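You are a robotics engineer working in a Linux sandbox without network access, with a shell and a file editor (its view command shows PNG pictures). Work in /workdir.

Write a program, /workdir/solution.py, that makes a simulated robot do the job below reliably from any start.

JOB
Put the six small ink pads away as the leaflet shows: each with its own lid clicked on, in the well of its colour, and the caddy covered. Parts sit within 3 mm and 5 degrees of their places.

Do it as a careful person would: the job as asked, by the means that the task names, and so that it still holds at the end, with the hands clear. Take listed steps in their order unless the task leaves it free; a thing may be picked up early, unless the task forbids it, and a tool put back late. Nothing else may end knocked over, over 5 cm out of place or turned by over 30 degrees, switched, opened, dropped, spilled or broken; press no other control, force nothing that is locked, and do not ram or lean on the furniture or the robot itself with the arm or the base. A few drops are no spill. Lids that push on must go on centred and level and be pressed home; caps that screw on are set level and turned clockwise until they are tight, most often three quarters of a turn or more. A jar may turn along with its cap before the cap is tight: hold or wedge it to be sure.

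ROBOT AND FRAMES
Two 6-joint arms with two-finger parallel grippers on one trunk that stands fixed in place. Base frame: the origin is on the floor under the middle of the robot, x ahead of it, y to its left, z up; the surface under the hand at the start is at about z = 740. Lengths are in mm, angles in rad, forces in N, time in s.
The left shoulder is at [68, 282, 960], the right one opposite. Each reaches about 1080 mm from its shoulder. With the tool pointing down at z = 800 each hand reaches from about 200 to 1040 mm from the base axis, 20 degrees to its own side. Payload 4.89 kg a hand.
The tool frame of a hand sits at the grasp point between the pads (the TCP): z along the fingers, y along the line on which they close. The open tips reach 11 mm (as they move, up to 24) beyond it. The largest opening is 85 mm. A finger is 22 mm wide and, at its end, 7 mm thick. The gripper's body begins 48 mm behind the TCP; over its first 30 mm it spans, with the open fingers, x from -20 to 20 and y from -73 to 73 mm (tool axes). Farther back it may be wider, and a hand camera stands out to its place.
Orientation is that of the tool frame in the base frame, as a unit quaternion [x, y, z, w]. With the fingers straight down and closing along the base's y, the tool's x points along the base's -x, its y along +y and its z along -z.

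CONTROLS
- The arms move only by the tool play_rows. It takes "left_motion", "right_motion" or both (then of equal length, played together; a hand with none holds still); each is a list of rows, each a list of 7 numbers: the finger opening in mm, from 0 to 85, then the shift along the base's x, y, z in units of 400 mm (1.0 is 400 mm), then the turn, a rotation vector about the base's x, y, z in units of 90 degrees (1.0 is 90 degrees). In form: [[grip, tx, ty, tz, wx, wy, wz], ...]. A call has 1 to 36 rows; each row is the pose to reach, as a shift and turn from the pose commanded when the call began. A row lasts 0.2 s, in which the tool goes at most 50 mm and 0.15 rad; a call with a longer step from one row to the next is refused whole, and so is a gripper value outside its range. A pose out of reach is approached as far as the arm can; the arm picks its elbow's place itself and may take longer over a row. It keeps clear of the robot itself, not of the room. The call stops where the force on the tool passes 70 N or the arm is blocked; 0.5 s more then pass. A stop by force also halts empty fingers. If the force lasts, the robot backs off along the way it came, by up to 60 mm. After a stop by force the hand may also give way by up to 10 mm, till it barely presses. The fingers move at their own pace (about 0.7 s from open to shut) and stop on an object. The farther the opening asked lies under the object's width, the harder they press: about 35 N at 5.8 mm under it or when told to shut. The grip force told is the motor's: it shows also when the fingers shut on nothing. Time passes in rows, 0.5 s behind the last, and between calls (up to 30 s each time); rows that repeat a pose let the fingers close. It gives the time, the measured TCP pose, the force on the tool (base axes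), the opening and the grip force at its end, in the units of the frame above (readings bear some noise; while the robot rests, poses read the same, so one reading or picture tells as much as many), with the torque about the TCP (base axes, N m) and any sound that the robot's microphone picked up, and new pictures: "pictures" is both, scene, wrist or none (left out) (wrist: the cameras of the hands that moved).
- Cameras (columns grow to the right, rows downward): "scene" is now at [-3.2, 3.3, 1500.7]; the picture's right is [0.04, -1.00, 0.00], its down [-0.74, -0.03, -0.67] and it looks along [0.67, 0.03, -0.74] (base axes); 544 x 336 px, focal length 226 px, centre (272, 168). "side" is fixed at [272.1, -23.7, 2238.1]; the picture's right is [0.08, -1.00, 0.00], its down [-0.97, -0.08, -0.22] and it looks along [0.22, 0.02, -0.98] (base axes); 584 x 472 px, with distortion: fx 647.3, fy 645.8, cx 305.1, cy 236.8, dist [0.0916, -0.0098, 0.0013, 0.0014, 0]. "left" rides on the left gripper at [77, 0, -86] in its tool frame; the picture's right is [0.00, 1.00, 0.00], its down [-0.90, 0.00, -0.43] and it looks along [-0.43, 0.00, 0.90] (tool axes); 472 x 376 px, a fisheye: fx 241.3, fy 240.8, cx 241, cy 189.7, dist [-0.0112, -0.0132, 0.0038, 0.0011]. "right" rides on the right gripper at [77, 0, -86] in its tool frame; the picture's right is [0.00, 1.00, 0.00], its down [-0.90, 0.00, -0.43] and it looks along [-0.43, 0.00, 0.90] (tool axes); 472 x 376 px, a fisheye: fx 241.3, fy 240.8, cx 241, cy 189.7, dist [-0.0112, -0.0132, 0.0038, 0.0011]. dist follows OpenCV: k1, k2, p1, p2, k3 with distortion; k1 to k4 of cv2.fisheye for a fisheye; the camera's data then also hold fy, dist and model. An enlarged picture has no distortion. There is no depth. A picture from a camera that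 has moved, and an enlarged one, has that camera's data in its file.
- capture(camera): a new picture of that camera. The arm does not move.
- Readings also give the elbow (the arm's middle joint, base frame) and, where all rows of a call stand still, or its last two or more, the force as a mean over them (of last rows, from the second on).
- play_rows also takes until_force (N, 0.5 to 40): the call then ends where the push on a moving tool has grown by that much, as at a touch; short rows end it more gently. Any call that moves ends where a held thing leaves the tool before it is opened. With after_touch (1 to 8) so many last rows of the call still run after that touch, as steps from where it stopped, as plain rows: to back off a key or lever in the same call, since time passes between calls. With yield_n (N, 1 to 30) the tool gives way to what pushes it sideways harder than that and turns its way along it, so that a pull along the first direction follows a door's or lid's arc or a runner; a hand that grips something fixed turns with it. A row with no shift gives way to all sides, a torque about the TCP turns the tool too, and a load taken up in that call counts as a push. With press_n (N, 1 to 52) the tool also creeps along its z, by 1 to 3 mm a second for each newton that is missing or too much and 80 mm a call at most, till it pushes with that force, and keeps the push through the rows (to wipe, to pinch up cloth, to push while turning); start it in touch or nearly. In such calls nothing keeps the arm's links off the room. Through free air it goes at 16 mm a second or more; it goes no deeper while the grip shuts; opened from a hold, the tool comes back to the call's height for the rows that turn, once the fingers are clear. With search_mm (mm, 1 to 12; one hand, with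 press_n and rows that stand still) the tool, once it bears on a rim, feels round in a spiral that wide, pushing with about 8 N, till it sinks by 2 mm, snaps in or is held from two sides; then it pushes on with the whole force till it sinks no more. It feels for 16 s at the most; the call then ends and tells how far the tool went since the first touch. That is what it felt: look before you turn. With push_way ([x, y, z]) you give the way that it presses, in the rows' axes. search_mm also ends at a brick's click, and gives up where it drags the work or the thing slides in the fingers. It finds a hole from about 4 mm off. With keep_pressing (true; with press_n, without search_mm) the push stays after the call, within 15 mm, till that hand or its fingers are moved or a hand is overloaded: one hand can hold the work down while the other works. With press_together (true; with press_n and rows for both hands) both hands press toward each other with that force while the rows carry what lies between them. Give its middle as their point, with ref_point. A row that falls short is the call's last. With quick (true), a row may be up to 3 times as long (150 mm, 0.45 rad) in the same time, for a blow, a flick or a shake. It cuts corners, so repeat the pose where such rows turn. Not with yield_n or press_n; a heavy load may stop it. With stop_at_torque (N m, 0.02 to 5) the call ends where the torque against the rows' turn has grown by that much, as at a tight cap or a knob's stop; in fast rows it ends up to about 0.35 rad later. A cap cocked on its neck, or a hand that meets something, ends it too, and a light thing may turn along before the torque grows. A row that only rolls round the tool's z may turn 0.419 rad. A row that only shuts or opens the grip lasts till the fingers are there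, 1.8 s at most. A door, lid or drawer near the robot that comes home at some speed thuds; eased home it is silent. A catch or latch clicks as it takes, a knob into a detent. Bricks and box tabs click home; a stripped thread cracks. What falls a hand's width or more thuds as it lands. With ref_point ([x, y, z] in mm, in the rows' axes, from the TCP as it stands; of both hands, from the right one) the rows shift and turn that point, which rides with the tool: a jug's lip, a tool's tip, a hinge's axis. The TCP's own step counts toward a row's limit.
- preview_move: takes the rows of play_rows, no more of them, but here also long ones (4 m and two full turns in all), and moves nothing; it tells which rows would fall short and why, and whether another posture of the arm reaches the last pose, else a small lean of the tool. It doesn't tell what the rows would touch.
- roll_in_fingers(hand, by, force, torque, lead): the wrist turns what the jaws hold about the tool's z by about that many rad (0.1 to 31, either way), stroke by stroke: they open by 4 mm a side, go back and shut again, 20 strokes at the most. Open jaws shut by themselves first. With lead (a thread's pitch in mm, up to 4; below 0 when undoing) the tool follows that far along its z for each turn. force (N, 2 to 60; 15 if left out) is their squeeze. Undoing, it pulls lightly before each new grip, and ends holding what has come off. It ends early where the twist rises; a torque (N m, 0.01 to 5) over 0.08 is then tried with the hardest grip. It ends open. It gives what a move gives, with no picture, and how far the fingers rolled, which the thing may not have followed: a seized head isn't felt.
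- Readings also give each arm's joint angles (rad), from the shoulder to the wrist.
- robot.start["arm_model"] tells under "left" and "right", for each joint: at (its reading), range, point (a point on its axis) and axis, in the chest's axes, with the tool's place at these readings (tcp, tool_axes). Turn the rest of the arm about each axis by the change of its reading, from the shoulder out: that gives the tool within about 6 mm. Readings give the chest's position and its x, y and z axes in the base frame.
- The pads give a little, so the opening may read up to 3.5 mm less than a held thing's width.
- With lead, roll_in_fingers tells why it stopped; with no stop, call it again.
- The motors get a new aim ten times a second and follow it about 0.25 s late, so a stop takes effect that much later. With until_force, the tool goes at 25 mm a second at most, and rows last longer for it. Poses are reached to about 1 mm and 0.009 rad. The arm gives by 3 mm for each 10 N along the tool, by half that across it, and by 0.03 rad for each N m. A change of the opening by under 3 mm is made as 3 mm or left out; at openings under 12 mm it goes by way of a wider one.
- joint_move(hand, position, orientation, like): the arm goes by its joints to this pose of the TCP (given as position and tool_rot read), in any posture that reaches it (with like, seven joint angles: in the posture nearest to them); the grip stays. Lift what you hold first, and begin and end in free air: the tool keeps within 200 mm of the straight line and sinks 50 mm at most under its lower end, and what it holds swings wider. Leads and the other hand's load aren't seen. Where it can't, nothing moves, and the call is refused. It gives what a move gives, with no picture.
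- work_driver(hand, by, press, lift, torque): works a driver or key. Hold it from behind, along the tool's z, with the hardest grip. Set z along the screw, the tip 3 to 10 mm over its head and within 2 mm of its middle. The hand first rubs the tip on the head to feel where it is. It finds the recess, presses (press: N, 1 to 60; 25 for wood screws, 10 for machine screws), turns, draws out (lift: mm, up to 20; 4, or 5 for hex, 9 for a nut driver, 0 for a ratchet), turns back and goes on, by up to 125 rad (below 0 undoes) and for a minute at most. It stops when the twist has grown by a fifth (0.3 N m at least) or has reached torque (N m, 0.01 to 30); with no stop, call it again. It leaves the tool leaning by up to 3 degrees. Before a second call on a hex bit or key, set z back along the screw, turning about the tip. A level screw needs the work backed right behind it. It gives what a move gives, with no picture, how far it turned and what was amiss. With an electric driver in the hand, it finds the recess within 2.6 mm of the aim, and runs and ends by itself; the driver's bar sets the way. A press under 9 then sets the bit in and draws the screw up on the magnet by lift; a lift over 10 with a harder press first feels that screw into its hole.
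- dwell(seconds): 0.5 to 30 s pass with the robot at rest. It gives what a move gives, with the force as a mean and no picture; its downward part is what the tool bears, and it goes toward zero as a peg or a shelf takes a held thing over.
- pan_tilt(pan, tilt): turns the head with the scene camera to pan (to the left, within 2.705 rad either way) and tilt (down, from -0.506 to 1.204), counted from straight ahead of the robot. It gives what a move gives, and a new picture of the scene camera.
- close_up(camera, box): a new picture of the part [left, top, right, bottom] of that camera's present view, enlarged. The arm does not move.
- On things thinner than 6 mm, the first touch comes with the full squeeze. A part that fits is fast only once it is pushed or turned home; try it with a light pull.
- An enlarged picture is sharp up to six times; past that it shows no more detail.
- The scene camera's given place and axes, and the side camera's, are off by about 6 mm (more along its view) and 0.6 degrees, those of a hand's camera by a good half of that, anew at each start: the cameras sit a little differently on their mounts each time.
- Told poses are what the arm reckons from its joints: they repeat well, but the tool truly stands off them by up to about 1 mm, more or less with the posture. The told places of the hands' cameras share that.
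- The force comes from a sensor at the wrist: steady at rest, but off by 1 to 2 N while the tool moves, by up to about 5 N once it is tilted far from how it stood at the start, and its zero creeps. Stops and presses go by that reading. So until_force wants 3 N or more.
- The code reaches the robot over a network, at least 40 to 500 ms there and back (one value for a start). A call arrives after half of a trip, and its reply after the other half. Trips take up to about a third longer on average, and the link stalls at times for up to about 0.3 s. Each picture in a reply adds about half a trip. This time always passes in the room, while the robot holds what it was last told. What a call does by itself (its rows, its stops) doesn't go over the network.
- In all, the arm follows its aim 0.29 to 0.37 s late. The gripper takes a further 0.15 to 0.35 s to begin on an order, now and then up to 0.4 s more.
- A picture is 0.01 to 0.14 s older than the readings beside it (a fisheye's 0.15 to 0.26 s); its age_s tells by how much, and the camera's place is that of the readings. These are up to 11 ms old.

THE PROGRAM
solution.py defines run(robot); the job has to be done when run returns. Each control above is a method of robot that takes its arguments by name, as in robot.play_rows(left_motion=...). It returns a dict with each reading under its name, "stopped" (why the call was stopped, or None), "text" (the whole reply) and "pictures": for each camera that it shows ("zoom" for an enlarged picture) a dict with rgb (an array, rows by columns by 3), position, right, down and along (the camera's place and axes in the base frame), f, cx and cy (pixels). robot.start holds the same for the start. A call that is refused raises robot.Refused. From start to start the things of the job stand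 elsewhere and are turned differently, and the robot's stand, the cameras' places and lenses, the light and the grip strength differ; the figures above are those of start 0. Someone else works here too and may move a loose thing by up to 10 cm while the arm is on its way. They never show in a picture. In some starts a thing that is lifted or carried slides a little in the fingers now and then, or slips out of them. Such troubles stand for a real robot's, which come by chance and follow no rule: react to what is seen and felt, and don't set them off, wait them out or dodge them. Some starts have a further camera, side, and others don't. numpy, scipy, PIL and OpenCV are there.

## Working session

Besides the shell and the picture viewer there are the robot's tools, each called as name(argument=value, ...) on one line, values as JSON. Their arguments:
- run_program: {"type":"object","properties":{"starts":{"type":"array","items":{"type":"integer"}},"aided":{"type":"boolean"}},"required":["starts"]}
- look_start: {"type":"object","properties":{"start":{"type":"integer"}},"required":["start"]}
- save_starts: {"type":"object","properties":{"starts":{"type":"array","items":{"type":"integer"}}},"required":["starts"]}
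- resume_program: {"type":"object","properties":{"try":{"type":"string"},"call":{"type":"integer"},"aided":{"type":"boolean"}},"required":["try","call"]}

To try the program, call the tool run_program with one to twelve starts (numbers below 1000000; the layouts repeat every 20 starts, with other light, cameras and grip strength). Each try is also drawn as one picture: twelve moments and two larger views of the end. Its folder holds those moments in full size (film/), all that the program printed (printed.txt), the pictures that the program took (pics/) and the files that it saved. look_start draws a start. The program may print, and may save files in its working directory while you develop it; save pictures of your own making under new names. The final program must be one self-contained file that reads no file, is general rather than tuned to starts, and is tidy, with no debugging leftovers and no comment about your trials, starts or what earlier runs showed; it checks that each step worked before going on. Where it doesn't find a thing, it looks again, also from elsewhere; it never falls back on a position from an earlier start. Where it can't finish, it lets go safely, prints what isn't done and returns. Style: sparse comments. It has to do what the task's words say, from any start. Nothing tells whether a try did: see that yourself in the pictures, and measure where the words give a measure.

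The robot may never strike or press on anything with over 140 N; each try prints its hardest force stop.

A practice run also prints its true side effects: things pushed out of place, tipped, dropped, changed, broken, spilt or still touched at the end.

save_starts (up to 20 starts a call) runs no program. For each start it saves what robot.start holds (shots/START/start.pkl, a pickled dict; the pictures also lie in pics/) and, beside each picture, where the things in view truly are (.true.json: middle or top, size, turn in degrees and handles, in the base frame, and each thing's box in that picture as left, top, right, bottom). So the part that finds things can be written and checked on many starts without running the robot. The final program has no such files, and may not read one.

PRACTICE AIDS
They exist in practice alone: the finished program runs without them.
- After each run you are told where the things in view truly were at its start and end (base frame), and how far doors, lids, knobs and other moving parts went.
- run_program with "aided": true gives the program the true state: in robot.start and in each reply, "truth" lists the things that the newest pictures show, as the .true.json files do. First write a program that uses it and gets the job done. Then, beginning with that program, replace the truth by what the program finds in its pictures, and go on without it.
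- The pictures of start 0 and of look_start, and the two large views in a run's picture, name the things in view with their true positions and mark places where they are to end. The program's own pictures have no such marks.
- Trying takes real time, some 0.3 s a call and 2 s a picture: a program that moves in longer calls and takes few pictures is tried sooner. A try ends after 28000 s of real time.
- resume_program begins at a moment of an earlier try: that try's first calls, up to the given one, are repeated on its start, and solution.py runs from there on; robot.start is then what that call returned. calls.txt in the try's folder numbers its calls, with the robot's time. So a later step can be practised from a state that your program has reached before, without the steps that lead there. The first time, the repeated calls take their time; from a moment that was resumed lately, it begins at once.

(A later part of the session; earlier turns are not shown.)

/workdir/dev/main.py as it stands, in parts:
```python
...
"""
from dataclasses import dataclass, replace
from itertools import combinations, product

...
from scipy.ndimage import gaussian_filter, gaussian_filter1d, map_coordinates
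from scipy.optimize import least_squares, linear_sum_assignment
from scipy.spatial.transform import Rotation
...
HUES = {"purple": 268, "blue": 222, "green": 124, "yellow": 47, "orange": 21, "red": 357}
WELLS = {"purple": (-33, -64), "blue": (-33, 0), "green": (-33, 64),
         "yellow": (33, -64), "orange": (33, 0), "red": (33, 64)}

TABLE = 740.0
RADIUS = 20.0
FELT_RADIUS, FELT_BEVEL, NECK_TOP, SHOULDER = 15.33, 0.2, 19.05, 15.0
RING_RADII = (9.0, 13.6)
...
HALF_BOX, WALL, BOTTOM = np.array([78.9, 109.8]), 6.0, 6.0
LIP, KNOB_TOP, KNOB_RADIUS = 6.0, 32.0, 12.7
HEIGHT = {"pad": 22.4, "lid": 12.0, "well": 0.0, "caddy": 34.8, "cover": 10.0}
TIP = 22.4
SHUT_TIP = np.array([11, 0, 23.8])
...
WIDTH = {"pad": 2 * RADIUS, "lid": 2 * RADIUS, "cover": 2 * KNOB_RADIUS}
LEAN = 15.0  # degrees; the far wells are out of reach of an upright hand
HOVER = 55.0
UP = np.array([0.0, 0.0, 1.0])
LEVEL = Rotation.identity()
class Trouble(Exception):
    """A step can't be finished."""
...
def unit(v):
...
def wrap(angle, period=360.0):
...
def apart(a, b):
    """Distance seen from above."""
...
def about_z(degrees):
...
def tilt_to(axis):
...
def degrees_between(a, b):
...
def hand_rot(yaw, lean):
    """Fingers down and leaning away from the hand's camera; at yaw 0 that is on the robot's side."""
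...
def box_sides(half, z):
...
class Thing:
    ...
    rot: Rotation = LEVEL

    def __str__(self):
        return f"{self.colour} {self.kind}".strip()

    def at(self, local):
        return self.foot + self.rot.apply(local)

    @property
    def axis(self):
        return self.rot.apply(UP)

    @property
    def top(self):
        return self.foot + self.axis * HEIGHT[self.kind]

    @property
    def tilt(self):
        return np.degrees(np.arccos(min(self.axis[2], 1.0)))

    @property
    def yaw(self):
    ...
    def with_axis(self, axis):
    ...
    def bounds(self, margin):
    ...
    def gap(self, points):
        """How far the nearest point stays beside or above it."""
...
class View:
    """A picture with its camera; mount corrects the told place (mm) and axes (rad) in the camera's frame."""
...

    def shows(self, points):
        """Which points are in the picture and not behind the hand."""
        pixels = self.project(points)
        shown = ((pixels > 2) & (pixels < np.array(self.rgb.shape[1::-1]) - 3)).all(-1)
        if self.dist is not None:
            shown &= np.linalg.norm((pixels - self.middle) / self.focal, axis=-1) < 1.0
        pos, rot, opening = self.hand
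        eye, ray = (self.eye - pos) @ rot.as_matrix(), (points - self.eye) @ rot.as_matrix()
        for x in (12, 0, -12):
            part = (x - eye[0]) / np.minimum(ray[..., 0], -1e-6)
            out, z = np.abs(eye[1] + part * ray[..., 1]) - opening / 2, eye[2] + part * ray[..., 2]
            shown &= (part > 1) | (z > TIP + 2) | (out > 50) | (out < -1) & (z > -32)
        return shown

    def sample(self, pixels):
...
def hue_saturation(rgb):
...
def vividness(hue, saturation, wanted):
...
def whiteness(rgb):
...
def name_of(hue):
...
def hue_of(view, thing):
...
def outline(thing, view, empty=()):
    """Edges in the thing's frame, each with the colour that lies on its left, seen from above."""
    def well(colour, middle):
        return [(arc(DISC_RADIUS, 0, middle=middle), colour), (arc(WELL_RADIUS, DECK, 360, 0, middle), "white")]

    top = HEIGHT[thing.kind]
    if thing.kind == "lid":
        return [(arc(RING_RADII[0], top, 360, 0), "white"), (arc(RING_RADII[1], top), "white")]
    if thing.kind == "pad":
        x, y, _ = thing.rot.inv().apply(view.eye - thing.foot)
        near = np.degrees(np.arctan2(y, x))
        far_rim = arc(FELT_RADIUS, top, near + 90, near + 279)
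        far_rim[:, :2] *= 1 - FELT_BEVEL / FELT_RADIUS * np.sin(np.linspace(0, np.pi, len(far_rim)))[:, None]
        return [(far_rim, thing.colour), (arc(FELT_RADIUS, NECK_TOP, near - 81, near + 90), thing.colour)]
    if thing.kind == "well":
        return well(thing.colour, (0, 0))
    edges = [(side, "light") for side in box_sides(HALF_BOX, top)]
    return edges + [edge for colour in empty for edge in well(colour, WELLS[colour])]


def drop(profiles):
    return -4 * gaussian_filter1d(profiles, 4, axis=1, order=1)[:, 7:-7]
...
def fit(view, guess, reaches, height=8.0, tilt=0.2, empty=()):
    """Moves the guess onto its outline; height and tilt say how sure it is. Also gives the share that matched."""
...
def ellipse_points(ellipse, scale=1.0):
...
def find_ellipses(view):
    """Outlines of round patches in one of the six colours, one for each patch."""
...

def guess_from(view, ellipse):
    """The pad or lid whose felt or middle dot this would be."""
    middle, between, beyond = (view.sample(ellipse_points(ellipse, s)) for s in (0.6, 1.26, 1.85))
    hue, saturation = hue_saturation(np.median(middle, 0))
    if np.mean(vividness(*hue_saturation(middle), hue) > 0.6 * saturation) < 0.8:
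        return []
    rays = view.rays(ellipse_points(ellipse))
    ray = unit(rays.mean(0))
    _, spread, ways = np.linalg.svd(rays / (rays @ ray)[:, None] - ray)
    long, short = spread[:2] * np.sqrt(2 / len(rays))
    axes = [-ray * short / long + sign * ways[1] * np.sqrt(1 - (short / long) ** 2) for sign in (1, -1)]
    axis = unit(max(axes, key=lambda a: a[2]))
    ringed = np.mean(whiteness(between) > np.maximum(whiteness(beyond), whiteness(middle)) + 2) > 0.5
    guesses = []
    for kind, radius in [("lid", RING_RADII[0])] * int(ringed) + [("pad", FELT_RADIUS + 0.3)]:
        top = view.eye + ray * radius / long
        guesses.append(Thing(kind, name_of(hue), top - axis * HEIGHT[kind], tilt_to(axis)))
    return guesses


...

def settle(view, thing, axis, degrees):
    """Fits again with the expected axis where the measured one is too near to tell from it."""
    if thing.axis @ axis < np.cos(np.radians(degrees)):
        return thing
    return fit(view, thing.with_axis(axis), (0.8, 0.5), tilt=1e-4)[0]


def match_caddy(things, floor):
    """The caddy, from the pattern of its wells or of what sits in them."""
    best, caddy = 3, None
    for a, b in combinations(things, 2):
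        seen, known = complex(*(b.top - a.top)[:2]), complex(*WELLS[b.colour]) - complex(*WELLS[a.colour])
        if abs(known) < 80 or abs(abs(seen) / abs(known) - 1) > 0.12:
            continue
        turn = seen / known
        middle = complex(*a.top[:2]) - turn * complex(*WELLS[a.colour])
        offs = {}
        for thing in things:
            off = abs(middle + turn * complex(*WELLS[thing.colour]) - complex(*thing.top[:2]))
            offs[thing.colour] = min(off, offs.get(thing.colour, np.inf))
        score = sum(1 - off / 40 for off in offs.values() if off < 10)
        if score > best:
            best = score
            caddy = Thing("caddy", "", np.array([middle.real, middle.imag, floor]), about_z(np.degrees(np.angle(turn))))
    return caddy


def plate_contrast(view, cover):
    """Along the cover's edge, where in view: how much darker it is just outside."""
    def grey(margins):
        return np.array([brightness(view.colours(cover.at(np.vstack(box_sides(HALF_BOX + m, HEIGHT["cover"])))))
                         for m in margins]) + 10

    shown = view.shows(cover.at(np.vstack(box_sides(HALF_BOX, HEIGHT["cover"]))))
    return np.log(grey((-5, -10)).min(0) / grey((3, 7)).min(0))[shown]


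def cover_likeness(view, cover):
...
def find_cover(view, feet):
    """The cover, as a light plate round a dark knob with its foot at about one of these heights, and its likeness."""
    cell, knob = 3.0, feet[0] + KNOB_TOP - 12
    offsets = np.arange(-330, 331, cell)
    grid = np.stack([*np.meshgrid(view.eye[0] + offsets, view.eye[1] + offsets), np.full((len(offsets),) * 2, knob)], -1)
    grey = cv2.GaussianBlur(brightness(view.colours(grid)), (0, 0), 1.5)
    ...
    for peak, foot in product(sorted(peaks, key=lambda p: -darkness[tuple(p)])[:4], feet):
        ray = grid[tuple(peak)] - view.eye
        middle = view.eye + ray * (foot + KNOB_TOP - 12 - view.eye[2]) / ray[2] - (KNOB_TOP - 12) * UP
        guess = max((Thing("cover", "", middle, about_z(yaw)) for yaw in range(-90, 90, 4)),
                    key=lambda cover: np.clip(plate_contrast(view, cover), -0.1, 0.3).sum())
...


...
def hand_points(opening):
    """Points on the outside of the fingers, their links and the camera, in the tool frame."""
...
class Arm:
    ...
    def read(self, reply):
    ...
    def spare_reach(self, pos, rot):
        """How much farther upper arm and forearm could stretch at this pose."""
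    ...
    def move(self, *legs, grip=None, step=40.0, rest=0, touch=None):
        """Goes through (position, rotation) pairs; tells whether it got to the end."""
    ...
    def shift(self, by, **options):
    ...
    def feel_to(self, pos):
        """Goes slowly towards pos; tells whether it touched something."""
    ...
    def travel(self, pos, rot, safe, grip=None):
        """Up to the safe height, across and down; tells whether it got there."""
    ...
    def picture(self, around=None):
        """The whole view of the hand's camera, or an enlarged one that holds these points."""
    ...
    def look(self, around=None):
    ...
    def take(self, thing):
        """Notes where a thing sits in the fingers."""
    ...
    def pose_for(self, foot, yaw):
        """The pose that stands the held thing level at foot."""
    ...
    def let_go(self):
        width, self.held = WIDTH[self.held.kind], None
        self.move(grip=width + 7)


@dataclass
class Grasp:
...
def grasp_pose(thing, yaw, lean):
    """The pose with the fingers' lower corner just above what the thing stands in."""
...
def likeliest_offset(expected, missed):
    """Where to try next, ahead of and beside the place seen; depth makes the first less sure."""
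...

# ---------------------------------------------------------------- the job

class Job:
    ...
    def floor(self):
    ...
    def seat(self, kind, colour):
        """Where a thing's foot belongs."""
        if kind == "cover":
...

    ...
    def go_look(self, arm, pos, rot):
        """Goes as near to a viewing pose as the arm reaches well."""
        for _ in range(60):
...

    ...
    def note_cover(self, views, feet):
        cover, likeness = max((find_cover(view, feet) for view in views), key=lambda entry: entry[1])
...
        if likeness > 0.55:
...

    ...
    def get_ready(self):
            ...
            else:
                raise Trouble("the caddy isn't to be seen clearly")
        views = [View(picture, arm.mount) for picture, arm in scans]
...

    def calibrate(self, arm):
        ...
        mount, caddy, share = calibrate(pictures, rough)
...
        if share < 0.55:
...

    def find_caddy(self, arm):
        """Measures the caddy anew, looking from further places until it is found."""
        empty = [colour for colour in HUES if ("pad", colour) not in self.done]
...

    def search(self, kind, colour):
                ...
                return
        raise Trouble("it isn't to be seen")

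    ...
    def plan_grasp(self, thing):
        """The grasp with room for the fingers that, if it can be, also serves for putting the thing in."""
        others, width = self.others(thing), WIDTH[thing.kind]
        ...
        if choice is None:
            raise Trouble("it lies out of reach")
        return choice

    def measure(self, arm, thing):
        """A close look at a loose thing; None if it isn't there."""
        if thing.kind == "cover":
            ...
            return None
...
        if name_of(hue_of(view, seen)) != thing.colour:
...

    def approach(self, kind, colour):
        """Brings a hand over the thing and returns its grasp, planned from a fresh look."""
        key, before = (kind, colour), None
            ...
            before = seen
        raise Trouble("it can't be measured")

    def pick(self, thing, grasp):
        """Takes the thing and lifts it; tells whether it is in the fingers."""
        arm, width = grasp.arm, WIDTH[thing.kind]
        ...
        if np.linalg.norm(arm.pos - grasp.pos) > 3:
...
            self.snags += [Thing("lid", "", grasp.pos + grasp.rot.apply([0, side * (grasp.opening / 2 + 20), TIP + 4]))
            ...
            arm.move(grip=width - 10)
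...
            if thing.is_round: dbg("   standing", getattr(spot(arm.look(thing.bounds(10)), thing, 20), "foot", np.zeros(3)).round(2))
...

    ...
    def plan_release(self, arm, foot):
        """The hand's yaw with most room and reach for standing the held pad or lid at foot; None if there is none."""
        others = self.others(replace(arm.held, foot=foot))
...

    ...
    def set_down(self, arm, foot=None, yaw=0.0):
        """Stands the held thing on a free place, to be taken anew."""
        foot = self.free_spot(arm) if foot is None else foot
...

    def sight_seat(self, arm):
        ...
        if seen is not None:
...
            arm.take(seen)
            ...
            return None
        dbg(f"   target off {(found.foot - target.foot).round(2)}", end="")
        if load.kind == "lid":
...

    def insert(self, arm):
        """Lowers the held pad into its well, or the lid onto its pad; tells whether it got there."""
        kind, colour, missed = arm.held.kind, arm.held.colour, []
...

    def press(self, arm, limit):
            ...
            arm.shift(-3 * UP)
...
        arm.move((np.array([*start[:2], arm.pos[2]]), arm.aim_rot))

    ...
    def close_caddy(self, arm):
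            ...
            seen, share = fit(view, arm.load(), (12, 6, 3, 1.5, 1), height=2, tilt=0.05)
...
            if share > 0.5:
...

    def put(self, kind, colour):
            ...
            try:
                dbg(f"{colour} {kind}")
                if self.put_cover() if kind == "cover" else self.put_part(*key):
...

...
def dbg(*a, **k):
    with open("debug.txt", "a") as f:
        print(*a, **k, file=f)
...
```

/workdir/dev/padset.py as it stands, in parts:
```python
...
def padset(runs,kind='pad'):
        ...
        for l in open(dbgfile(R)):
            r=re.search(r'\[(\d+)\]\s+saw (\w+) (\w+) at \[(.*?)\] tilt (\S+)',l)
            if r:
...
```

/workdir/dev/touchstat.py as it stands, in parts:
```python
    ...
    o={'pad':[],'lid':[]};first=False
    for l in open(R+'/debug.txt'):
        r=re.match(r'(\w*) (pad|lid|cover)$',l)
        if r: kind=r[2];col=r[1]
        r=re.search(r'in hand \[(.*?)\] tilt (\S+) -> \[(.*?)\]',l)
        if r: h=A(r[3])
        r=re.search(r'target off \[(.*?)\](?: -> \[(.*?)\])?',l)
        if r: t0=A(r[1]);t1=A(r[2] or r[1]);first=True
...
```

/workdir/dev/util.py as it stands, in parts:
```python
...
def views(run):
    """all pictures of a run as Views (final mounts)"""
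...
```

```bash
cd /workdir && python - <<'E'
s=open('dev/main.py').read()
def swap(a,b,new):
    global s
    i=s.index(a);j=s.index(b,i+1);s=s[:i]+new+s[j:]
def rep(a,b):
    global s
    assert s.count(a)==1,(a,s.count(a));s=s.replace(a,b)

rep('from scipy.optimize import least_squares, linear_sum_assignment','from scipy.optimize import least_squares')
rep('from dataclasses import dataclass, replace\n','from collections import Counter\nfrom dataclasses import dataclass, replace\n')
rep('''
TABLE = 740.0
''','''COVER = ("cover", "")
STEPS = [*product(("pad", "lid"), HUES), COVER]

TABLE = 740.0
''')
rep('''    edges = [(side, "light") for side in box_sides(HALF_BOX, top)]
    return edges + [edge for colour in empty for edge in well(colour, WELLS[colour])]
''','''    edges = [(side, "light") for side in box_sides(HALF_BOX, top)]
    if thing.kind == "caddy":
        edges += [(side[::-1], "light") for side in box_sides(HALF_BOX - WALL, top)]
    return edges + [edge for colour in empty for edge in well(colour, WELLS[colour])]
''')
rep('''    @property
    def axis(self):''','''    @property
    def key(self):
        return self.kind, self.colour

    @property
    def axis(self):''')
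rep('''    def shows(self, points):''','''    def point_on(self, ray, z):
        return self.eye + ray * (z - self.eye[2]) / min(ray[2], -1e-3)

    def shows(self, points):''')

swap('def guess_from(','def settle(','''class Patch:
    """A round patch of colour in a picture: its line of sight, its radius as an angle and its likely axis."""

    def __init__(self, view, ellipse):
        core, middle, between, beyond = (view.sample(ellipse_points(ellipse, s)) for s in (0.35, 0.6, 1.26, 1.85))
        hue, saturation = hue_saturation(np.median(core, 0))
        self.colour = name_of(hue)
        self.plain = np.mean(vividness(*hue_saturation(middle), hue) > 0.6 * saturation) > 0.8
        self.ringed = np.mean(whiteness(between) > np.maximum(whiteness(beyond), whiteness(middle)) + 2) > 0.5
        rays = view.rays(ellipse_points(ellipse))
        self.eye, self.ray = view.eye, unit(rays.mean(0))
        _, spread, ways = np.linalg.svd(rays / (rays @ self.ray)[:, None] - self.ray)
        self.size, flat = spread[0] * np.sqrt(2 / len(rays)), spread[1] / spread[0]
        self.axis = unit(max((sign * ways[1] * np.sqrt(1 - flat ** 2) - flat * self.ray for sign in (1, -1)),
                             key=lambda axis: axis[2]))

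    def passes(self, point):
        """How far the line of sight goes by a point."""
        return np.linalg.norm(np.cross(point - self.eye, self.ray))

    def guesses(self):
        """The lid whose middle dot, or the pad whose felt this would be."""
        radii = {"lid": RING_RADII[0], "pad": FELT_RADIUS + 0.3} if self.ringed else {"pad": FELT_RADIUS + 0.3}
        return [Thing(kind, self.colour, self.eye + self.ray * radius / self.size - self.axis * HEIGHT[kind],
                      tilt_to(self.axis)) for kind, radius in radii.items() if self.plain]


def find_patches(view):
    return [Patch(view, ellipse) for ellipse in find_ellipses(view)]


def at_height(view, thing, z):
    """The thing, slid along the line of sight until its foot is at z."""
    ray = thing.top - view.eye
    return replace(thing, foot=thing.foot + ray * (z - thing.foot[2]) / ray[2])


def sight(view):
    """The pads and lids in an enlarged picture; an empty well looks like a low pad."""
    seen = []
    guesses = [guess for patch in find_patches(view) for guess in patch.guesses()]
    for guess in sorted(guesses, key=lambda guess: guess.kind):
        if TABLE - 40 < guess.foot[2] < TABLE + 90 and guess.tilt < 50:
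            thing, share = fit(view, guess, (2.0, 1.0, 0.5))
            if share > 0.7 and TABLE - 15 < thing.foot[2] < TABLE + 65 and all(
                    np.linalg.norm(np.cross(other.top - view.eye, unit(thing.top - view.eye))) > 12 for other in seen):
                seen.append(replace(thing, colour=name_of(hue_of(view, thing))))
    return seen


def spot(view, guess, within, tilt=0.2):
    """Measures a pad, lid or well that is expected near the guess."""
    starts = [guess]
    for other in (other for patch in find_patches(view) for other in patch.guesses()):
        if (other.kind == "lid") == (guess.kind == "lid") and np.linalg.norm(other.top - guess.top) < within + 12:
            start = replace(guess, foot=guess.foot + other.top - guess.top)
            starts.append(start.with_axis(other.axis) if tilt > 0.1 else start)
    thing, share = max((fit(view, start, (3.0, 1.5, 0.8, 0.5), tilt=tilt) for start in starts), key=lambda f: f[1])
    if share < 0.6 or np.linalg.norm(thing.top - guess.top) > within or name_of(hue_of(view, thing)) != guess.colour:
        return None
    return thing


''')
swap('def match_caddy(','def plate_contrast(','''def match_caddy(view, floor, filled):
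    """The caddy, from the pattern of its colours; filled tells how high over the floor each of them is."""
    spots = [(patch.colour, complex(*view.point_on(patch.ray, floor + filled[patch.colour])[:2]))
             for patch in find_patches(view)]
    wells = {colour: complex(*middle) for colour, middle in WELLS.items()}
    best, caddy = 3, None
    for (a, at_a), (b, at_b) in combinations(spots, 2):
        if abs(wells[b] - wells[a]) < 80 or abs(abs(turn := (at_b - at_a) / (wells[b] - wells[a])) - 1) > 0.1:
            continue
        middle = at_a - turn * wells[a]
        offs = [min([abs(middle + turn * wells[colour] - at) for name, at in spots if name == colour] + [8]) for colour in HUES]
        score = sum(1 - off / 32 for off in offs if off < 8)
        if score > best:
            best = score
            caddy = Thing("caddy", "", np.array([middle.real, middle.imag, floor]), about_z(np.degrees(np.angle(turn))))
    return caddy


''')
rep('''        ray = grid[tuple(peak)] - view.eye
        middle = view.eye + ray * (foot + KNOB_TOP - 12 - view.eye[2]) / ray[2] - (KNOB_TOP - 12) * UP
''','''        middle = view.point_on(grid[tuple(peak)] - view.eye, foot + KNOB_TOP - 12) - (KNOB_TOP - 12) * UP
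''')

i=s.index('# ---------------------------------------------------------------- the job')
head=s[:i];job=s[i:]
open('/tmp/head.py','w').write(head);open('/tmp/job_old.py','w').write(job)
E
cat > /tmp/job.py <<'E'
# ---------------------------------------------------------------- the job

class Job:
    def __init__(self, robot):
        self.arms = [Arm(robot, "left"), Arm(robot, "right")]
        self.active = None
        self.floor = TABLE + 14
        self.caddy = None
        self.things = {}
        self.done = set()
        self.clicked = set()
        self.snags = []

    # ------------------------------------------------------------ places

    @property
    def safe(self):
        return self.floor + HEIGHT["caddy"] + 52

    def seat(self, kind, colour):
        """Where a thing's foot belongs."""
        if kind == "cover":
            return self.caddy.at([0, 0, HEIGHT["caddy"] - LIP])
        return self.caddy.at([*WELLS[colour], SHOULDER if kind == "lid" else 0])

    def is_seated(self, thing):
        seat = self.seat(*thing.key)
        return apart(thing.foot, seat) < 4 and abs(thing.foot[2] - seat[2]) < 2.5 and thing.tilt < 4

    def in_caddy(self, point):
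        return (np.abs(self.caddy.rot.inv().apply(point - self.caddy.foot)[:2]) < HALF_BOX).all()

    def is_well(self, thing):
        return thing.kind == "pad" and self.in_caddy(thing.top) and thing.foot[2] < self.floor - 6

    def others(self, thing):
        known = [other for key, other in self.things.items() if key != thing.key]
        return [other for other in known + self.snags + [self.caddy] if apart(other.foot, thing.foot) < 320]

    def set_caddy(self, caddy):
        self.caddy = replace(caddy, foot=np.array([*caddy.foot[:2], self.floor]), rot=about_z(caddy.yaw))
        for key in self.done:
            self.things[key] = Thing(*key, self.seat(*key))

    def use(self, arm):
        if self.active not in (arm, None):
            self.park(self.active)
        self.active = arm
        return arm

    def park(self, arm):
        arm.travel(np.array([450.0, 520 * arm.side, TABLE + 280]), hand_rot(0, 0), self.safe)

    def go_look(self, arm, pos, rot):
        """Goes as near to a viewing pose as the arm reaches well."""
        for _ in range(60):
            if arm.spare_reach(pos, rot) > 15:
                break
            pos = pos + 8 * unit((arm.pivot - pos) * [1, 1, 0])
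        self.use(arm).travel(pos, rot, self.safe, grip=None if arm.held else 85)

    # ------------------------------------------------------------ finding

    def stops(self, arm, turned):
        """Viewing poses over the arm's half of the table."""
        stops = ([(720, 140, 50, 0), (520, 120, -50, 0), (560, 440, 50, 0), (740, 400, -50, 0)] if turned else
                 [(710, 80, 0, 8), (520, 80, 0, 0), (520, 380, 0, 0), (750, 360, 0, 8)])
        return [(np.array([x, y * arm.side, TABLE + 220]), hand_rot(yaw, lean)) for x, y, yaw, lean in stops]

    def match_caddy(self, view):
        filled = {colour: SHOULDER + HEIGHT["lid"] if ("lid", colour) in self.done else
                  HEIGHT["pad"] if ("pad", colour) in self.done else 0.0 for colour in HUES}
        return match_caddy(view, self.floor, filled)

    def find_caddy(self, arm):
        """Measures the caddy anew, looking from further places until it is found."""
        empty = [colour for colour in HUES if ("pad", colour) not in self.done]
        near = [(35, 0, 150), (60, 0, 220), (60, 110, 200), (60, -110, 200)] if self.caddy else []
        poses = [(self.caddy.foot + [-back, aside, up], hand_rot(0, 5)) for back, aside, up in near]
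        for pose in poses + self.stops(arm, False) + self.stops(arm, True):
            self.go_look(arm, *pose)
            view = arm.look()
            guess = self.match_caddy(view)
            if guess:
                caddy, share = fit(view, guess, (4, 2, 1, 1), height=4, tilt=0.005, empty=empty)
                dbg(f"   caddy {guess.foot.round(1)} {guess.yaw:.1f} -> {caddy.foot.round(1)} {caddy.yaw:.2f} share {share:.2f}")
                if share > 0.5:
                    self.set_caddy(caddy)
                    return
        raise Trouble("the caddy isn't to be seen")

    def calibrate(self, arm):
        """Finds out how the hand's camera sits; gives the height of the wells' floor."""
        for _ in range(4):
            pictures = []
            for back, up, yaw, lean in ((60, 130, 0, 25), (0, 90, 0, LEAN), (25, 125, 65 * arm.side, 0),
                                        (25, 125, -65 * arm.side, 0), (40, 150, 0, -5)):
                self.go_look(arm, self.caddy.foot + [-back, 0, up], hand_rot(yaw, lean))
                pictures.append(arm.picture(self.caddy.bounds(0)))
            mount, caddy, share = calibrate(pictures, self.match_caddy(View(pictures[-1], arm.mount)) or self.caddy)
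            dbg(f"{arm.name} mount {np.round(mount * [1, 1, 1, 1e3, 1e3, 1e3], 2).tolist()} caddy {caddy.foot.round(1)} {caddy.yaw:.1f} share {share:.2f}")
            if share > 0.55:
                arm.mount = mount
                self.set_caddy(caddy)
                return caddy.foot[2]
            self.find_caddy(arm)
        raise Trouble("the caddy isn't to be seen clearly")

    def inspect(self, arm):
        """Maps the cover, and each patch of colour that the map doesn't explain, from an enlarged picture."""
        view, checked = arm.look(), []
        for patch in find_patches(view):
            place = view.point_on(patch.ray, self.floor + 10)
            distance = np.linalg.norm(place - view.eye)
            if (distance > (270 if self.in_caddy(place) else 480) or not 6 < patch.size * distance < 27
                    or any(patch.passes(top) < 14 for top in checked + [thing.top for thing in self.things.values()])):
                continue
            checked.append(place)
            for thing in sight(arm.look(Thing("pad", "", place - 10 * UP).bounds(20))):
                dbg(f"   sighted {thing} {thing.foot.round(1)} tilt {thing.tilt:.0f} from {distance:.0f}")
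                if thing.key not in self.done and not self.is_well(thing) and (distance < 270 or not self.in_caddy(thing.top)):
                    self.things[thing.key] = thing
        if COVER not in self.things:
            cover, likeness = find_cover(view, self.floor + np.array([-BOTTOM, 12, 28]))
            dbg(f"   cover likeness {likeness:.2f}")
            if likeness > 0.6:
                self.things[COVER] = cover

    def get_ready(self):
        self.park(self.arms[1])
        self.find_caddy(self.arms[0])
        self.floor = np.mean([self.calibrate(arm) for arm in self.arms])
        self.set_caddy(self.caddy)
        for arm in self.arms[::-1]:
            for pose in self.stops(arm, False):
                self.go_look(arm, *pose)
                self.inspect(arm)

    def search(self, key):
        """Looks for a thing round its last known place, in the caddy, and then all over the table."""
        last, looks = self.things.pop(key, None), []
        places = [self.caddy.foot] if last is None else [last.foot, self.caddy.foot]
        for place, (back, yaw) in product(places, ((10, 0), (30, 60), (30, -60))):
            pose = np.array([place[0] - back, place[1], self.floor + 140]), hand_rot(yaw, 5)
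            looks.append((max(self.arms, key=lambda a: min(a.spare_reach(*pose), 20) + 5 * (a is self.active)), pose))
        looks += [(arm, pose) for turned in (False, True) for arm in self.arms for pose in self.stops(arm, turned)]
        for arm, pose in looks:
            self.go_look(arm, *pose)
            self.inspect(arm)
            if key in self.things:
                return
        raise Trouble("it isn't to be seen")

    # ------------------------------------------------------------ taking

    def covering_yaw(self, cover, yaw):
        """The hand's yaw that lines the cover up with the caddy, if it is taken at this yaw."""
        return wrap(yaw + self.caddy.yaw - cover.yaw, 180)

    def reaches_seat(self, arm, thing, yaw):
        standing = replace(thing, foot=self.seat(*thing.key), rot=LEVEL)
        yaws = [self.covering_yaw(thing, yaw)] if thing.kind == "cover" else (0, -20 * arm.side)
        poses = [grasp_pose(standing, y, LEAN) for y in yaws]
        return max(arm.spare_reach(pos + HOVER * UP, rot) for pos, rot in poses)

    def plan_grasp(self, thing):
        """The grasp with room for the fingers that, if it can be, also serves for putting the thing in."""
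        others, width = self.others(thing), WIDTH[thing.kind]
        ground = thing.foot[2] - RADIUS * np.sin(np.radians(thing.tilt))
        best, choice = -np.inf, None
        for yaw, lean in product(range(-110, 111, 10), (LEAN, 0, 28)):
            pos, rot = grasp_pose(thing, yaw, lean)
            hover = pos + HOVER * thing.axis
            for opening in (width + 16, width + 8):
                points = pos + rot.apply(hand_points(opening))
                room = min([other.gap(points) for other in others] + [8])
                fit_score = (4 * room + 20 * min(room - 1, 0) + 20 * min(points[:, 2].min() - ground - 1.5, 0)
                             + opening / 2 - abs(yaw) / 15 - thing.tilt * abs(rot.apply([0, 1, 0])[2]) * 2)
                if thing.kind == "cover":
                    fit_score -= abs(self.covering_yaw(thing, yaw)) / 15 + abs(wrap(yaw - thing.yaw, 180)) / 15
                for arm in self.arms:
                    spare = min(arm.spare_reach(pos, rot), arm.spare_reach(hover, rot))
                    if spare < 6:
                        continue
                    score = fit_score + min(spare, 30) / 3
                    if lean == LEAN:
                        to_seat = self.reaches_seat(arm, thing, yaw)
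                        score += 20 + (20 + min(to_seat, 30) / 3 if to_seat > 10 else 0)
                    if arm is self.active:
                        score += 2 + 2 * (abs(yaw - arm.yaw) < 5)
                    if score > best:
                        best, choice = score, Grasp(arm, pos, rot, opening, hover)
        if choice is None:
            raise Trouble("it lies out of reach")
        return choice

    def measure(self, arm, thing):
        """A close look at a loose thing; None if it isn't there."""
        if thing.kind == "cover":
            view = arm.look()
            seen, share = fit(view, thing, (10, 5, 2, 1))
            dbg(f"   saw cover at {seen.foot.round(1)} tilt {seen.tilt:.1f} yaw {seen.yaw:.2f} share {share:.2f} likeness {cover_likeness(view, seen):.2f}")
            return settle(view, seen, UP, 1.3) if min(share, cover_likeness(view, seen)) > 0.5 else None
        view = arm.look(thing.bounds(10))
        seen = spot(view, thing, 25)
        if seen is None or self.is_well(seen):
            dbg(f"   no {thing}")
            return None
        dbg(f"   saw {seen} at {seen.foot.round(1)} tilt {seen.tilt:.1f} hue {hue_of(view, seen):.0f}")
        seen = settle(view, seen, UP, 3)
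        ground = min(self.floor - np.array([14, BOTTOM, 0]), key=lambda z: abs(z - seen.foot[2]))
        return at_height(view, seen, ground) if seen.tilt < 1 and abs(ground - seen.foot[2]) < 2.5 else seen

    def approach(self, key):
        """Brings a hand over the thing and returns its grasp, planned from a fresh look."""
        before = None
        if key not in self.things:
            self.search(key)
        grasp = self.plan_grasp(self.things[key])
        for _ in range(10):
            arm = self.use(grasp.arm)
            arm.travel(grasp.hover, grasp.rot, self.safe, grip=grasp.opening)
            seen = self.measure(arm, self.things[key])
            if seen:
                self.things[key] = seen
            else:
                self.search(key)
            grasp = self.plan_grasp(self.things[key])
            if seen and grasp.arm is arm:
                if np.linalg.norm(grasp.hover - arm.aim) < 15 and degrees_between(grasp.rot, arm.aim_rot) < 12:
                    return grasp
                if before and apart(before.foot, seen.foot) < 3:
                    arm.travel(grasp.hover, grasp.rot, self.safe, grip=grasp.opening)
                    return grasp
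            before = seen
        raise Trouble("it can't be measured")

    def pick(self, thing, grasp):
        """Takes the thing and lifts it; tells whether it is in the fingers."""
        arm, width = grasp.arm, WIDTH[thing.kind]
        arm.move((grasp.pos + 35 * thing.axis, grasp.rot), grip=grasp.opening)
        arm.feel_to(grasp.pos)
        if np.linalg.norm(arm.pos - grasp.pos) > 3:
            dbg(f"   snag at {(arm.pos - grasp.pos).round(1)}")
            self.snags += [Thing("lid", "", grasp.pos + grasp.rot.apply([0, side * (grasp.opening / 2 + 20), TIP + 4]))
                           for side in (-1, 1)]
        else:
            arm.move(grip=width - 10)
            dbg(f"   shut {arm.opening}")
            if abs(arm.opening - width) < 1.5:
                arm.take(thing)
                arm.move((grasp.hover, grasp.rot), step=20.0)
                return True
            arm.move(grip=grasp.opening)
        arm.move((grasp.hover, grasp.rot))
        return False

    # ------------------------------------------------------------ putting

    def plan_release(self, arm, foot):
        """The hand's yaw with most room and reach for standing the held pad or lid at foot; None if there is none."""
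        others = self.others(replace(arm.held, foot=foot))
        best, choice = -np.inf, None
        for yaw in range(-60, 61, 5):
            pos, rot = arm.pose_for(foot, yaw)
            points = pos + rot.apply(hand_points(2 * RADIUS + 7))
            room = min([other.gap(points) for other in others] + [3])
            spare = min(arm.spare_reach(pos, rot), arm.spare_reach(pos + HOVER * UP, rot))
            score = 4 * room + min(spare, 30) / 5 - abs(yaw) / 20
            if spare > 6 and score > best:
                best, choice = score, yaw
        return choice

    def free_spot(self, load):
        """A clear place on the board: for a pad or lid one before the caddy that both hands reach."""
        if load.kind == "cover":
            return self.caddy.foot + [0, 275 * self.active.side, -BOTTOM]
        others = [thing for key, thing in self.things.items() if key != load.key] + [self.caddy]
        wanted = self.caddy.foot - [150, 0, BOTTOM]

        def cost(foot):
            room = min(thing.gap(foot[None]) for thing in others) - RADIUS
            pos, rot = grasp_pose(replace(load, foot=foot, rot=LEVEL), 0, LEAN)
            spare = min(arm.spare_reach(pos + HOVER * UP, rot) for arm in self.arms)
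            return 20 * max(35 - room, 0) + 20 * max(20 - spare, 0) + apart(foot, wanted) + abs(foot[0] - wanted[0])

        return min((wanted + [dx, dy, 0] for dx in range(-240, 31, 15) for dy in range(-240, 241, 15)), key=cost)

    def set_down(self, arm):
        """Stands the held thing on a free place, to be taken anew."""
        load = self.use(arm).load()
        pos, rot = arm.pose_for(self.free_spot(load), self.covering_yaw(load, arm.yaw) if load.kind == "cover" else 0)
        arm.travel(pos + HOVER * UP, rot, self.safe)
        arm.feel_to(pos - 12 * UP)
        self.things[load.key] = arm.load()
        dbg(f"   set down {load} at {arm.load().foot.round(1)}")
        arm.let_go()

    def sight_seat(self, arm):
        """One look at the held pad or lid and at what it goes into, so that the camera's errors cancel."""
        load = arm.load()
        into_well = load.kind == "pad" or load.colour in self.clicked
        target = Thing("well" if into_well else "pad", load.colour, self.seat("pad", load.colour))
        view = arm.look(np.vstack([load.bounds(3), target.bounds(5)]))
        seen = spot(view, load, 20)
        if seen is not None:
            dbg(f"   in hand {(seen.foot - load.foot).round(2)} tilt {seen.tilt:.1f}", end="")
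            seen = settle(view, seen, load.axis, 2.5 if load.kind == "pad" else 1.5)
            dbg(f" -> {(seen.foot - load.foot).round(2)}")
            arm.take(seen)
        found = spot(view, target, 25, tilt=1e-4)
        if found is None or abs(found.foot[2] - self.floor) > 5:
            dbg("   no target")
            return None
        dbg(f"   target off {(found.foot - target.foot).round(2)}")
        self.set_caddy(replace(self.caddy, foot=self.caddy.foot + found.foot - target.foot))
        return found.foot + (SHOULDER if load.kind == "lid" else 0) * UP

    def insert(self, arm):
        """Lowers the held pad into its well, or the lid onto its pad; tells whether it got there."""
        (kind, colour), missed, unseen = arm.held.key, [], 0
        for _ in range(6):
            yaw = self.plan_release(arm, self.seat(kind, colour))
            if yaw is None:
                return False
            pos, rot = arm.pose_for(self.seat(kind, colour), yaw)
            arm.travel(pos + HOVER * UP, rot, self.safe)
            foot = self.sight_seat(arm)
            if foot is None:
                if (unseen := unseen + 1) > 2:
                    self.done.discard(("pad", colour))
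                    return False
                self.find_caddy(arm)
                continue
            pos, rot = arm.pose_for(foot, yaw)
            if degrees_between(rot, arm.aim_rot) > 3:
                continue
            arm.move((pos + 30 * UP, rot), (pos + 14 * UP, rot), step=15.0)
            for _ in range(3):
                goal = pos + about_z(yaw).apply([*likeliest_offset(arm.bias[kind], missed), 0])
                arm.move((goal + 11 * UP, rot))
                touched = arm.feel_to(goal - 5 * UP)
                off = about_z(-yaw).apply(arm.load().foot - foot)
                dbg(f"   touch {off.round(2)} for {about_z(-yaw).apply(goal - pos)[:2].round(2)} yaw {yaw} {arm.name} {touched}")
                if off[2] < -3.5:
                    break
                if off[2] < (3.3 if kind == "pad" else 2.6):
                    arm.bias[kind] = (arm.bias[kind] + off[:2]) / 2 if missed else arm.bias[kind]
                    return True
                missed.append(off[:2])
            arm.shift(HOVER * UP)
        return False

    def press(self, arm, lid, limit):
        """Pushes down in small steps until the lid clicks, the force is reached or the hand sinks."""
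        start = arm.aim
        for _ in range(12):
            if arm.snapped or arm.force[2] > limit or arm.pos[2] < start[2] - 4:
                break
            arm.shift(-3 * UP)
        dbg(f"   pressed {arm.force} sank {arm.pos[2] - start[2]:.1f} snapped {arm.snapped}")
        arm.move((np.array([*start[:2], arm.pos[2]]), arm.aim_rot))
        if arm.snapped:
            self.clicked.add(lid.colour)

    def press_from_above(self, arm, lid):
        rot = hand_rot(arm.yaw, LEAN)
        pos = lid.top - rot.apply(SHUT_TIP)
        arm.move((pos + 30 * UP, rot), grip=0)
        arm.move(rest=4)
        arm.feel_to(pos - 4 * UP)
        self.press(arm, lid, 46)
        arm.shift(HOVER * UP, rest=2)

    def put_part(self, key):
        """Puts a pad or lid in; tells whether it is seen in its place, and a lid was heard to click."""
        grasp = self.approach(key)
        arm, thing = grasp.arm, self.things[key]
        needs_click = thing.kind == "lid" and thing.colour not in self.clicked
        arm.snapped = False
        if needs_click or not self.is_seated(thing):
            if not self.pick(thing, grasp):
                return False
            lean = np.degrees(np.arccos(-arm.held.axis[2]))
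            if abs(lean - LEAN) > 5 or not self.insert(arm):
                self.set_down(arm)
                return False
            if needs_click:
                self.press(arm, thing, 24)
            self.things[key] = Thing(*key, self.seat(*key))
            arm.let_go()
            thing = self.measure(arm, self.things[key])
        if thing and needs_click and thing.colour not in self.clicked and self.is_seated(thing):
            self.press_from_above(arm, thing)
            thing = self.measure(arm, thing)
        if thing is None:
            return False
        self.things[key] = thing
        return self.is_seated(thing) and (thing.kind == "pad" or thing.colour in self.clicked)

    def check_lids(self, arm):
        """Tells whether all lids are seen in their places."""
        self.find_caddy(arm)
        view = arm.look(self.caddy.bounds(0))
        for colour in HUES:
            lid, share = fit(view, self.things["lid", colour], (2.0, 1.0, 0.5), height=1, tilt=0.02)
            dbg(f"   check {colour} {(lid.foot - self.seat(*lid.key)).round(1)} {share:.2f}")
            if share < 0.5 or not self.is_seated(lid):
                self.done.discard(lid.key)
        return self.done.issuperset(STEPS[:-1])

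    def put_cover(self):
        """Puts the cover on; tells whether it is seen in its place."""
        if COVER not in self.things:
            self.search(COVER)
        cover = self.things[COVER]
        if apart(cover.foot, self.caddy.foot) > 180 and not self.check_lids(self.plan_grasp(cover).arm):
            return False
        grasp = self.approach(COVER)
        arm = grasp.arm
        if not self.pick(self.things[COVER], grasp):
            return False
        for side in (1, -1, 1):
            if self.close_caddy(arm, side):
                break
            self.find_caddy(next(other for other in self.arms if other is not arm))
        else:
            self.set_down(arm)
            return False
        self.things[COVER] = arm.load()
        arm.let_go()
        self.go_look(arm, self.caddy.foot + [-35, 0, 150], hand_rot(0, 5))
        cover = self.measure(arm, self.things[COVER])
        if cover is None:
            return False
        dbg(f"   cover off {(cover.foot - self.seat(*COVER)).round(1)} tilt {cover.tilt:.1f}")
        self.things[COVER] = cover
        return self.is_seated(cover)

    def close_caddy(self, arm, side):
        """Dips a corner of the held cover's lip in, draws it into the caddy's corner and lays the cover flat."""
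        foot = self.seat(*COVER)
        pos, rot = self.use(arm).pose_for(foot, self.covering_yaw(arm.load(), arm.yaw))
        arm.travel(pos + rot.apply([25, 0, 0]) + 40 * UP, rot, self.safe + 10)
        seen, share = fit(arm.look(), arm.load(), (12, 6, 3, 1.5, 1), height=2, tilt=0.05)
        dbg(f"   in hand {(seen.foot - arm.load().foot).round(2)} yaw {seen.yaw - arm.load().yaw:.2f} tilt {seen.tilt:.1f} share {share:.2f}")
        if share > 0.5:
            arm.take(seen)
        pos, rot = arm.pose_for(foot, self.covering_yaw(arm.load(), arm.yaw))

        signs = np.array([-1.0 if abs(self.caddy.yaw) < 90 else 1.0, side])
        corner, way, axis = (self.caddy.rot.apply([*(signs * size), z])
                             for size, z in ((HALF_BOX - WALL, 0), (1, 0), ((0.03, 0.045), 1)))
        tilt = tilt_to(unit(axis))
        tipped, tipped_rot = foot + corner + tilt.apply(pos - foot - corner), tilt * rot
        arm.move((tipped - 3 * way + 30 * UP, tipped_rot), (tipped - 3 * way + 12 * UP, tipped_rot), step=15.0)
        arm.feel_to(tipped - 3 * way)
        rise = (arm.pos[2] - tipped[2] + 0.8) * UP
        dbg(f"   dipped {rise[2]:.1f} force {arm.force}")
        if rise[2] < 5:
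            arm.move((tipped - 3 * way + rise, tipped_rot), (tipped + 2 * way + rise, tipped_rot), step=1.5)
            dbg(f"   drawn force {arm.force}")
            arm.move((pos + 1.8 * way + rise, rot), step=1.0)
            dbg(f"   flat force {arm.force}")
            touched = arm.feel_to(pos + 1.8 * way - 5 * UP)
            dbg(f"   touch {(arm.load().foot - foot).round(2)} {touched} force {arm.force}")
            if touched and abs(arm.load().foot[2] - foot[2]) < 1.8:
                self.set_caddy(replace(self.caddy, foot=arm.load().foot))
                return True
        arm.shift(HOVER * UP)
        return False

    def attempt(self, key):
        dbg(f"{key[1]} {key[0]}")
        try:
            return self.put_cover() if key == COVER else self.put_part(key)
        except Dropped:
            print(f"the {self.things[key]} slipped out of the fingers")
            arm = self.active
            dbg(f"   dropped near {arm.pos.round()} opening {arm.opening}")
            self.things[key] = replace(self.things[key], foot=np.array([*arm.pos[:2], self.floor]), rot=LEVEL)
            arm.shift(max(self.safe - arm.aim[2], 0) * UP)
            self.search(key)
            return False

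    def next_step(self, tries):
        for key in STEPS:
            needs = STEPS[:-1] if key == COVER else [("pad", key[1])] if key[0] == "lid" else []
            if key not in self.done and tries[key] < 9 and self.done.issuperset(needs):
                return key
        return None

    def work(self):
        self.get_ready()
        for key, thing in sorted(self.things.items()):
            dbg("map", thing, thing.foot.round(), round(thing.tilt))
        self.put_all()

    def put_all(self):
        tries = Counter()
        while key := self.next_step(tries):
            tries[key] += 1
            try:
                if self.attempt(key):
                    self.done.add(key)
                    self.snags = []
            except Trouble as trouble:
                print(f"{key[1]} {key[0]}: {trouble}")
                tries[key] += 4
                self.free_hands()

    def free_hands(self):
        for arm in self.arms:
            if arm.held:
                with suppress(Dropped):
                    self.set_down(arm)

    def withdraw(self):
        self.free_hands()
        for arm in self.arms:
            self.park(arm)


LOG = []


def dbg(*a, **k):
    with open("debug.txt", "a") as f:
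        print(*a, **k, file=f)


def run(robot):
    np.set_printoptions(suppress=True)
    try:
        run_(robot)
    finally:
        import pickle
        pickle.dump(LOG, open("log.pkl", "wb"))


def run_(robot):
    job = Job(robot)
    try:
        job.work()
    except (Trouble, robot.Refused) as trouble:
        print("Stopped:", trouble)
    job.withdraw()
    left = [f"{colour} {kind}".strip() for kind, colour in STEPS if (kind, colour) not in job.done]
    print("Not done: " + ", ".join(left) if left else "All pads are put away and the caddy is covered.")
E
python - <<'E'
s=open('/tmp/head.py').read()+open('/tmp/job.py').read()
s=s.replace('from dataclasses import','from contextlib import suppress\nfrom dataclasses import')
s=s.replace('''        self.move(grip=width + 7)
''','''        self.move(grip=width + 7)
        self.shift(HOVER * UP, rest=2)
''')
open('/workdir/dev/main.py','w').write(s)
E
python - <<'E'
import sys; sys.path.insert(0,'/workdir/dev')
from util import *
for R,ns in (('runs/014_start5',(1,2,3,5,6)),('runs/014_start1',(1,2,3))):
  V=views('/workdir/'+R)
  for n in ns:
    v=V[n];c=match_caddy(v,754,dict.fromkeys(HUES,0))
    if c: k,s=fit(v,c,(4,2,1,1),height=4,tilt=.005,empty=HUES);print(n,c.foot,c.yaw,k.foot,k.yaw,s)
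    else: print(n,None)
for R,ns in (('runs/014_start2',(69,75)),('runs/014_start1',(86,92))):
  V=views('/workdir/'+R)
  for n in ns:
    v=V[n];c=match_caddy(v,754,dict.fromkeys(HUES,27))
    k,s=fit(v,c,(4,2,1,1),height=4,tilt=.005);print(n,c.foot,c.yaw,k.foot,k.yaw,s)
E
```

```text
1 [820.04  98.1  754.  ] -0.7600827218936808 [823.12  94.93 750.22] -0.49913072202792225 0.8275290215588723
2 [820.66  95.68 754.  ] 0.08900198076110016 [821.72  95.93 751.73] -0.4479501438974994 0.9234042553191489
3 [825.06  96.56 754.  ] -0.6744230188144658 [828.02  93.03 749.69] -3.8306217460950407 0.4105960264900662
5 [823.07  96.43 754.  ] 0.30096086517686343 [823.    96.93 751.15] -0.7623558831032257 0.7147887323943662
6 [822.71  95.1  754.  ] -1.0917805918424845 [822.22  94.31 751.88] -0.4067524428443625 0.930298719772404
1 [868.15  -1.74 754.  ] -0.720613828772228 [870.54  -3.64 750.5 ] -0.2411740569951432 0.7195767195767195
2 [868.41  -0.48 754.  ] -0.4416483914579965 [869.01  -1.1  753.21] -0.23223616876089062 0.9456140350877194
3 None
69 [769.05  -0.06 754.  ] -0.28087377321960616 [768.96  -0.26 754.82] -0.1863959808289698 0.953125
75 [769.27   0.02 754.  ] -0.33270305590012206 [769.34  -0.16 754.75] -0.0644999355548101 1.0
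86 [868.17   0.6  754.  ] 0.5480971994638297 [868.25   0.45 755.04] 0.41344190675579107 1.0
92 [868.2    0.44 754.  ] 0.5043473546057173 [868.31   0.33 754.94] 0.3699132472106802 1.0
```

```bash
cd /workdir && cp dev/main.py solution.py && cat > dev/brief.sh <<'E'
#!/bin/bash
# brief.sh runs/NNN_startS ... : one line per step
for R in "$@"; do echo "== $R"; python - "$R" <<'P'
import re,sys
out=[];cur='ready:'
for l in open(sys.argv[1]+'/debug.txt'):
    pics=re.findall(r'\[(\d+)\]',l);l=re.sub(r'\s+',' ',re.sub(r'\[\d+\]','',l)).strip()
    if m:=re.match(r'^(\w*) ?(pad|lid|cover)$',l): out.append(cur);cur=f'{m[1][:1]}{m[2][0].upper()}:';continue
    if m:=re.match(r'touch \[(.*?)\] for .* yaw (\S+) (\w)\w+ (\w)',l): cur+=f' T{float(m[1].split()[2]):.1f}{m[3]}'+('' if m[2]=='0' else m[2])+('' if m[4]=='T' else '!')
    elif m:=re.match(r'pressed \[(.*?)\] sank (\S+) snapped (\w)',l): cur+=f' P{float(m[1].split()[2]):.0f}{m[3]}'
    elif m:=re.match(r'(\w)\w+ mount .* caddy \[(.*?)\] \S+ share (\S+)',l): cur+=f' {m[1]}z{m[2].split()[2]}/{m[3]}'
    elif m:=re.match(r'shut (\S+)',l): cur+='' if abs(float(m[1])-40)<1 or abs(float(m[1])-25.4)<1 else f' shut{m[1]}'
    elif m:=re.match(r'saw \w+ (pad|lid) .* tilt (\S+)',l): cur+=' s'+(f'{float(m[2]):.0f}' if float(m[2])>3 else '')
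    elif m:=re.match(r'in hand \[(.*?)\] tilt (\S+)',l):
        d=max(abs(float(x)) for x in m[1].split());cur+=f' slid{d:.0f}/{m[2]}' if d>2.5 or float(m[2])>4 else ''
    elif m:=re.match(r'target off \[(.*?)\]',l):
        d=max(abs(float(x)) for x in m[1].split());cur+=f' target{d:.0f}' if d>2.5 else ''
    elif l.startswith('sighted'): cur+='.'
    elif m:=re.match(r'check (\w).* (\S+)$',l): cur+='' if float(m[2])>.8 else f' [{l}]'
    elif l.startswith('map'): cur+='m'
    elif l.startswith('cover likeness'): cur+='c'+l[-4:-1].lstrip('0')
    elif l: cur+=f' [{"#"+pics[-1]+" " if pics else ""}{l}]'
print(' | '.join(out+[cur]))
P
cat $R/printed.txt; done
E
chmod +x dev/brief.sh
```

```text
(no output)
```

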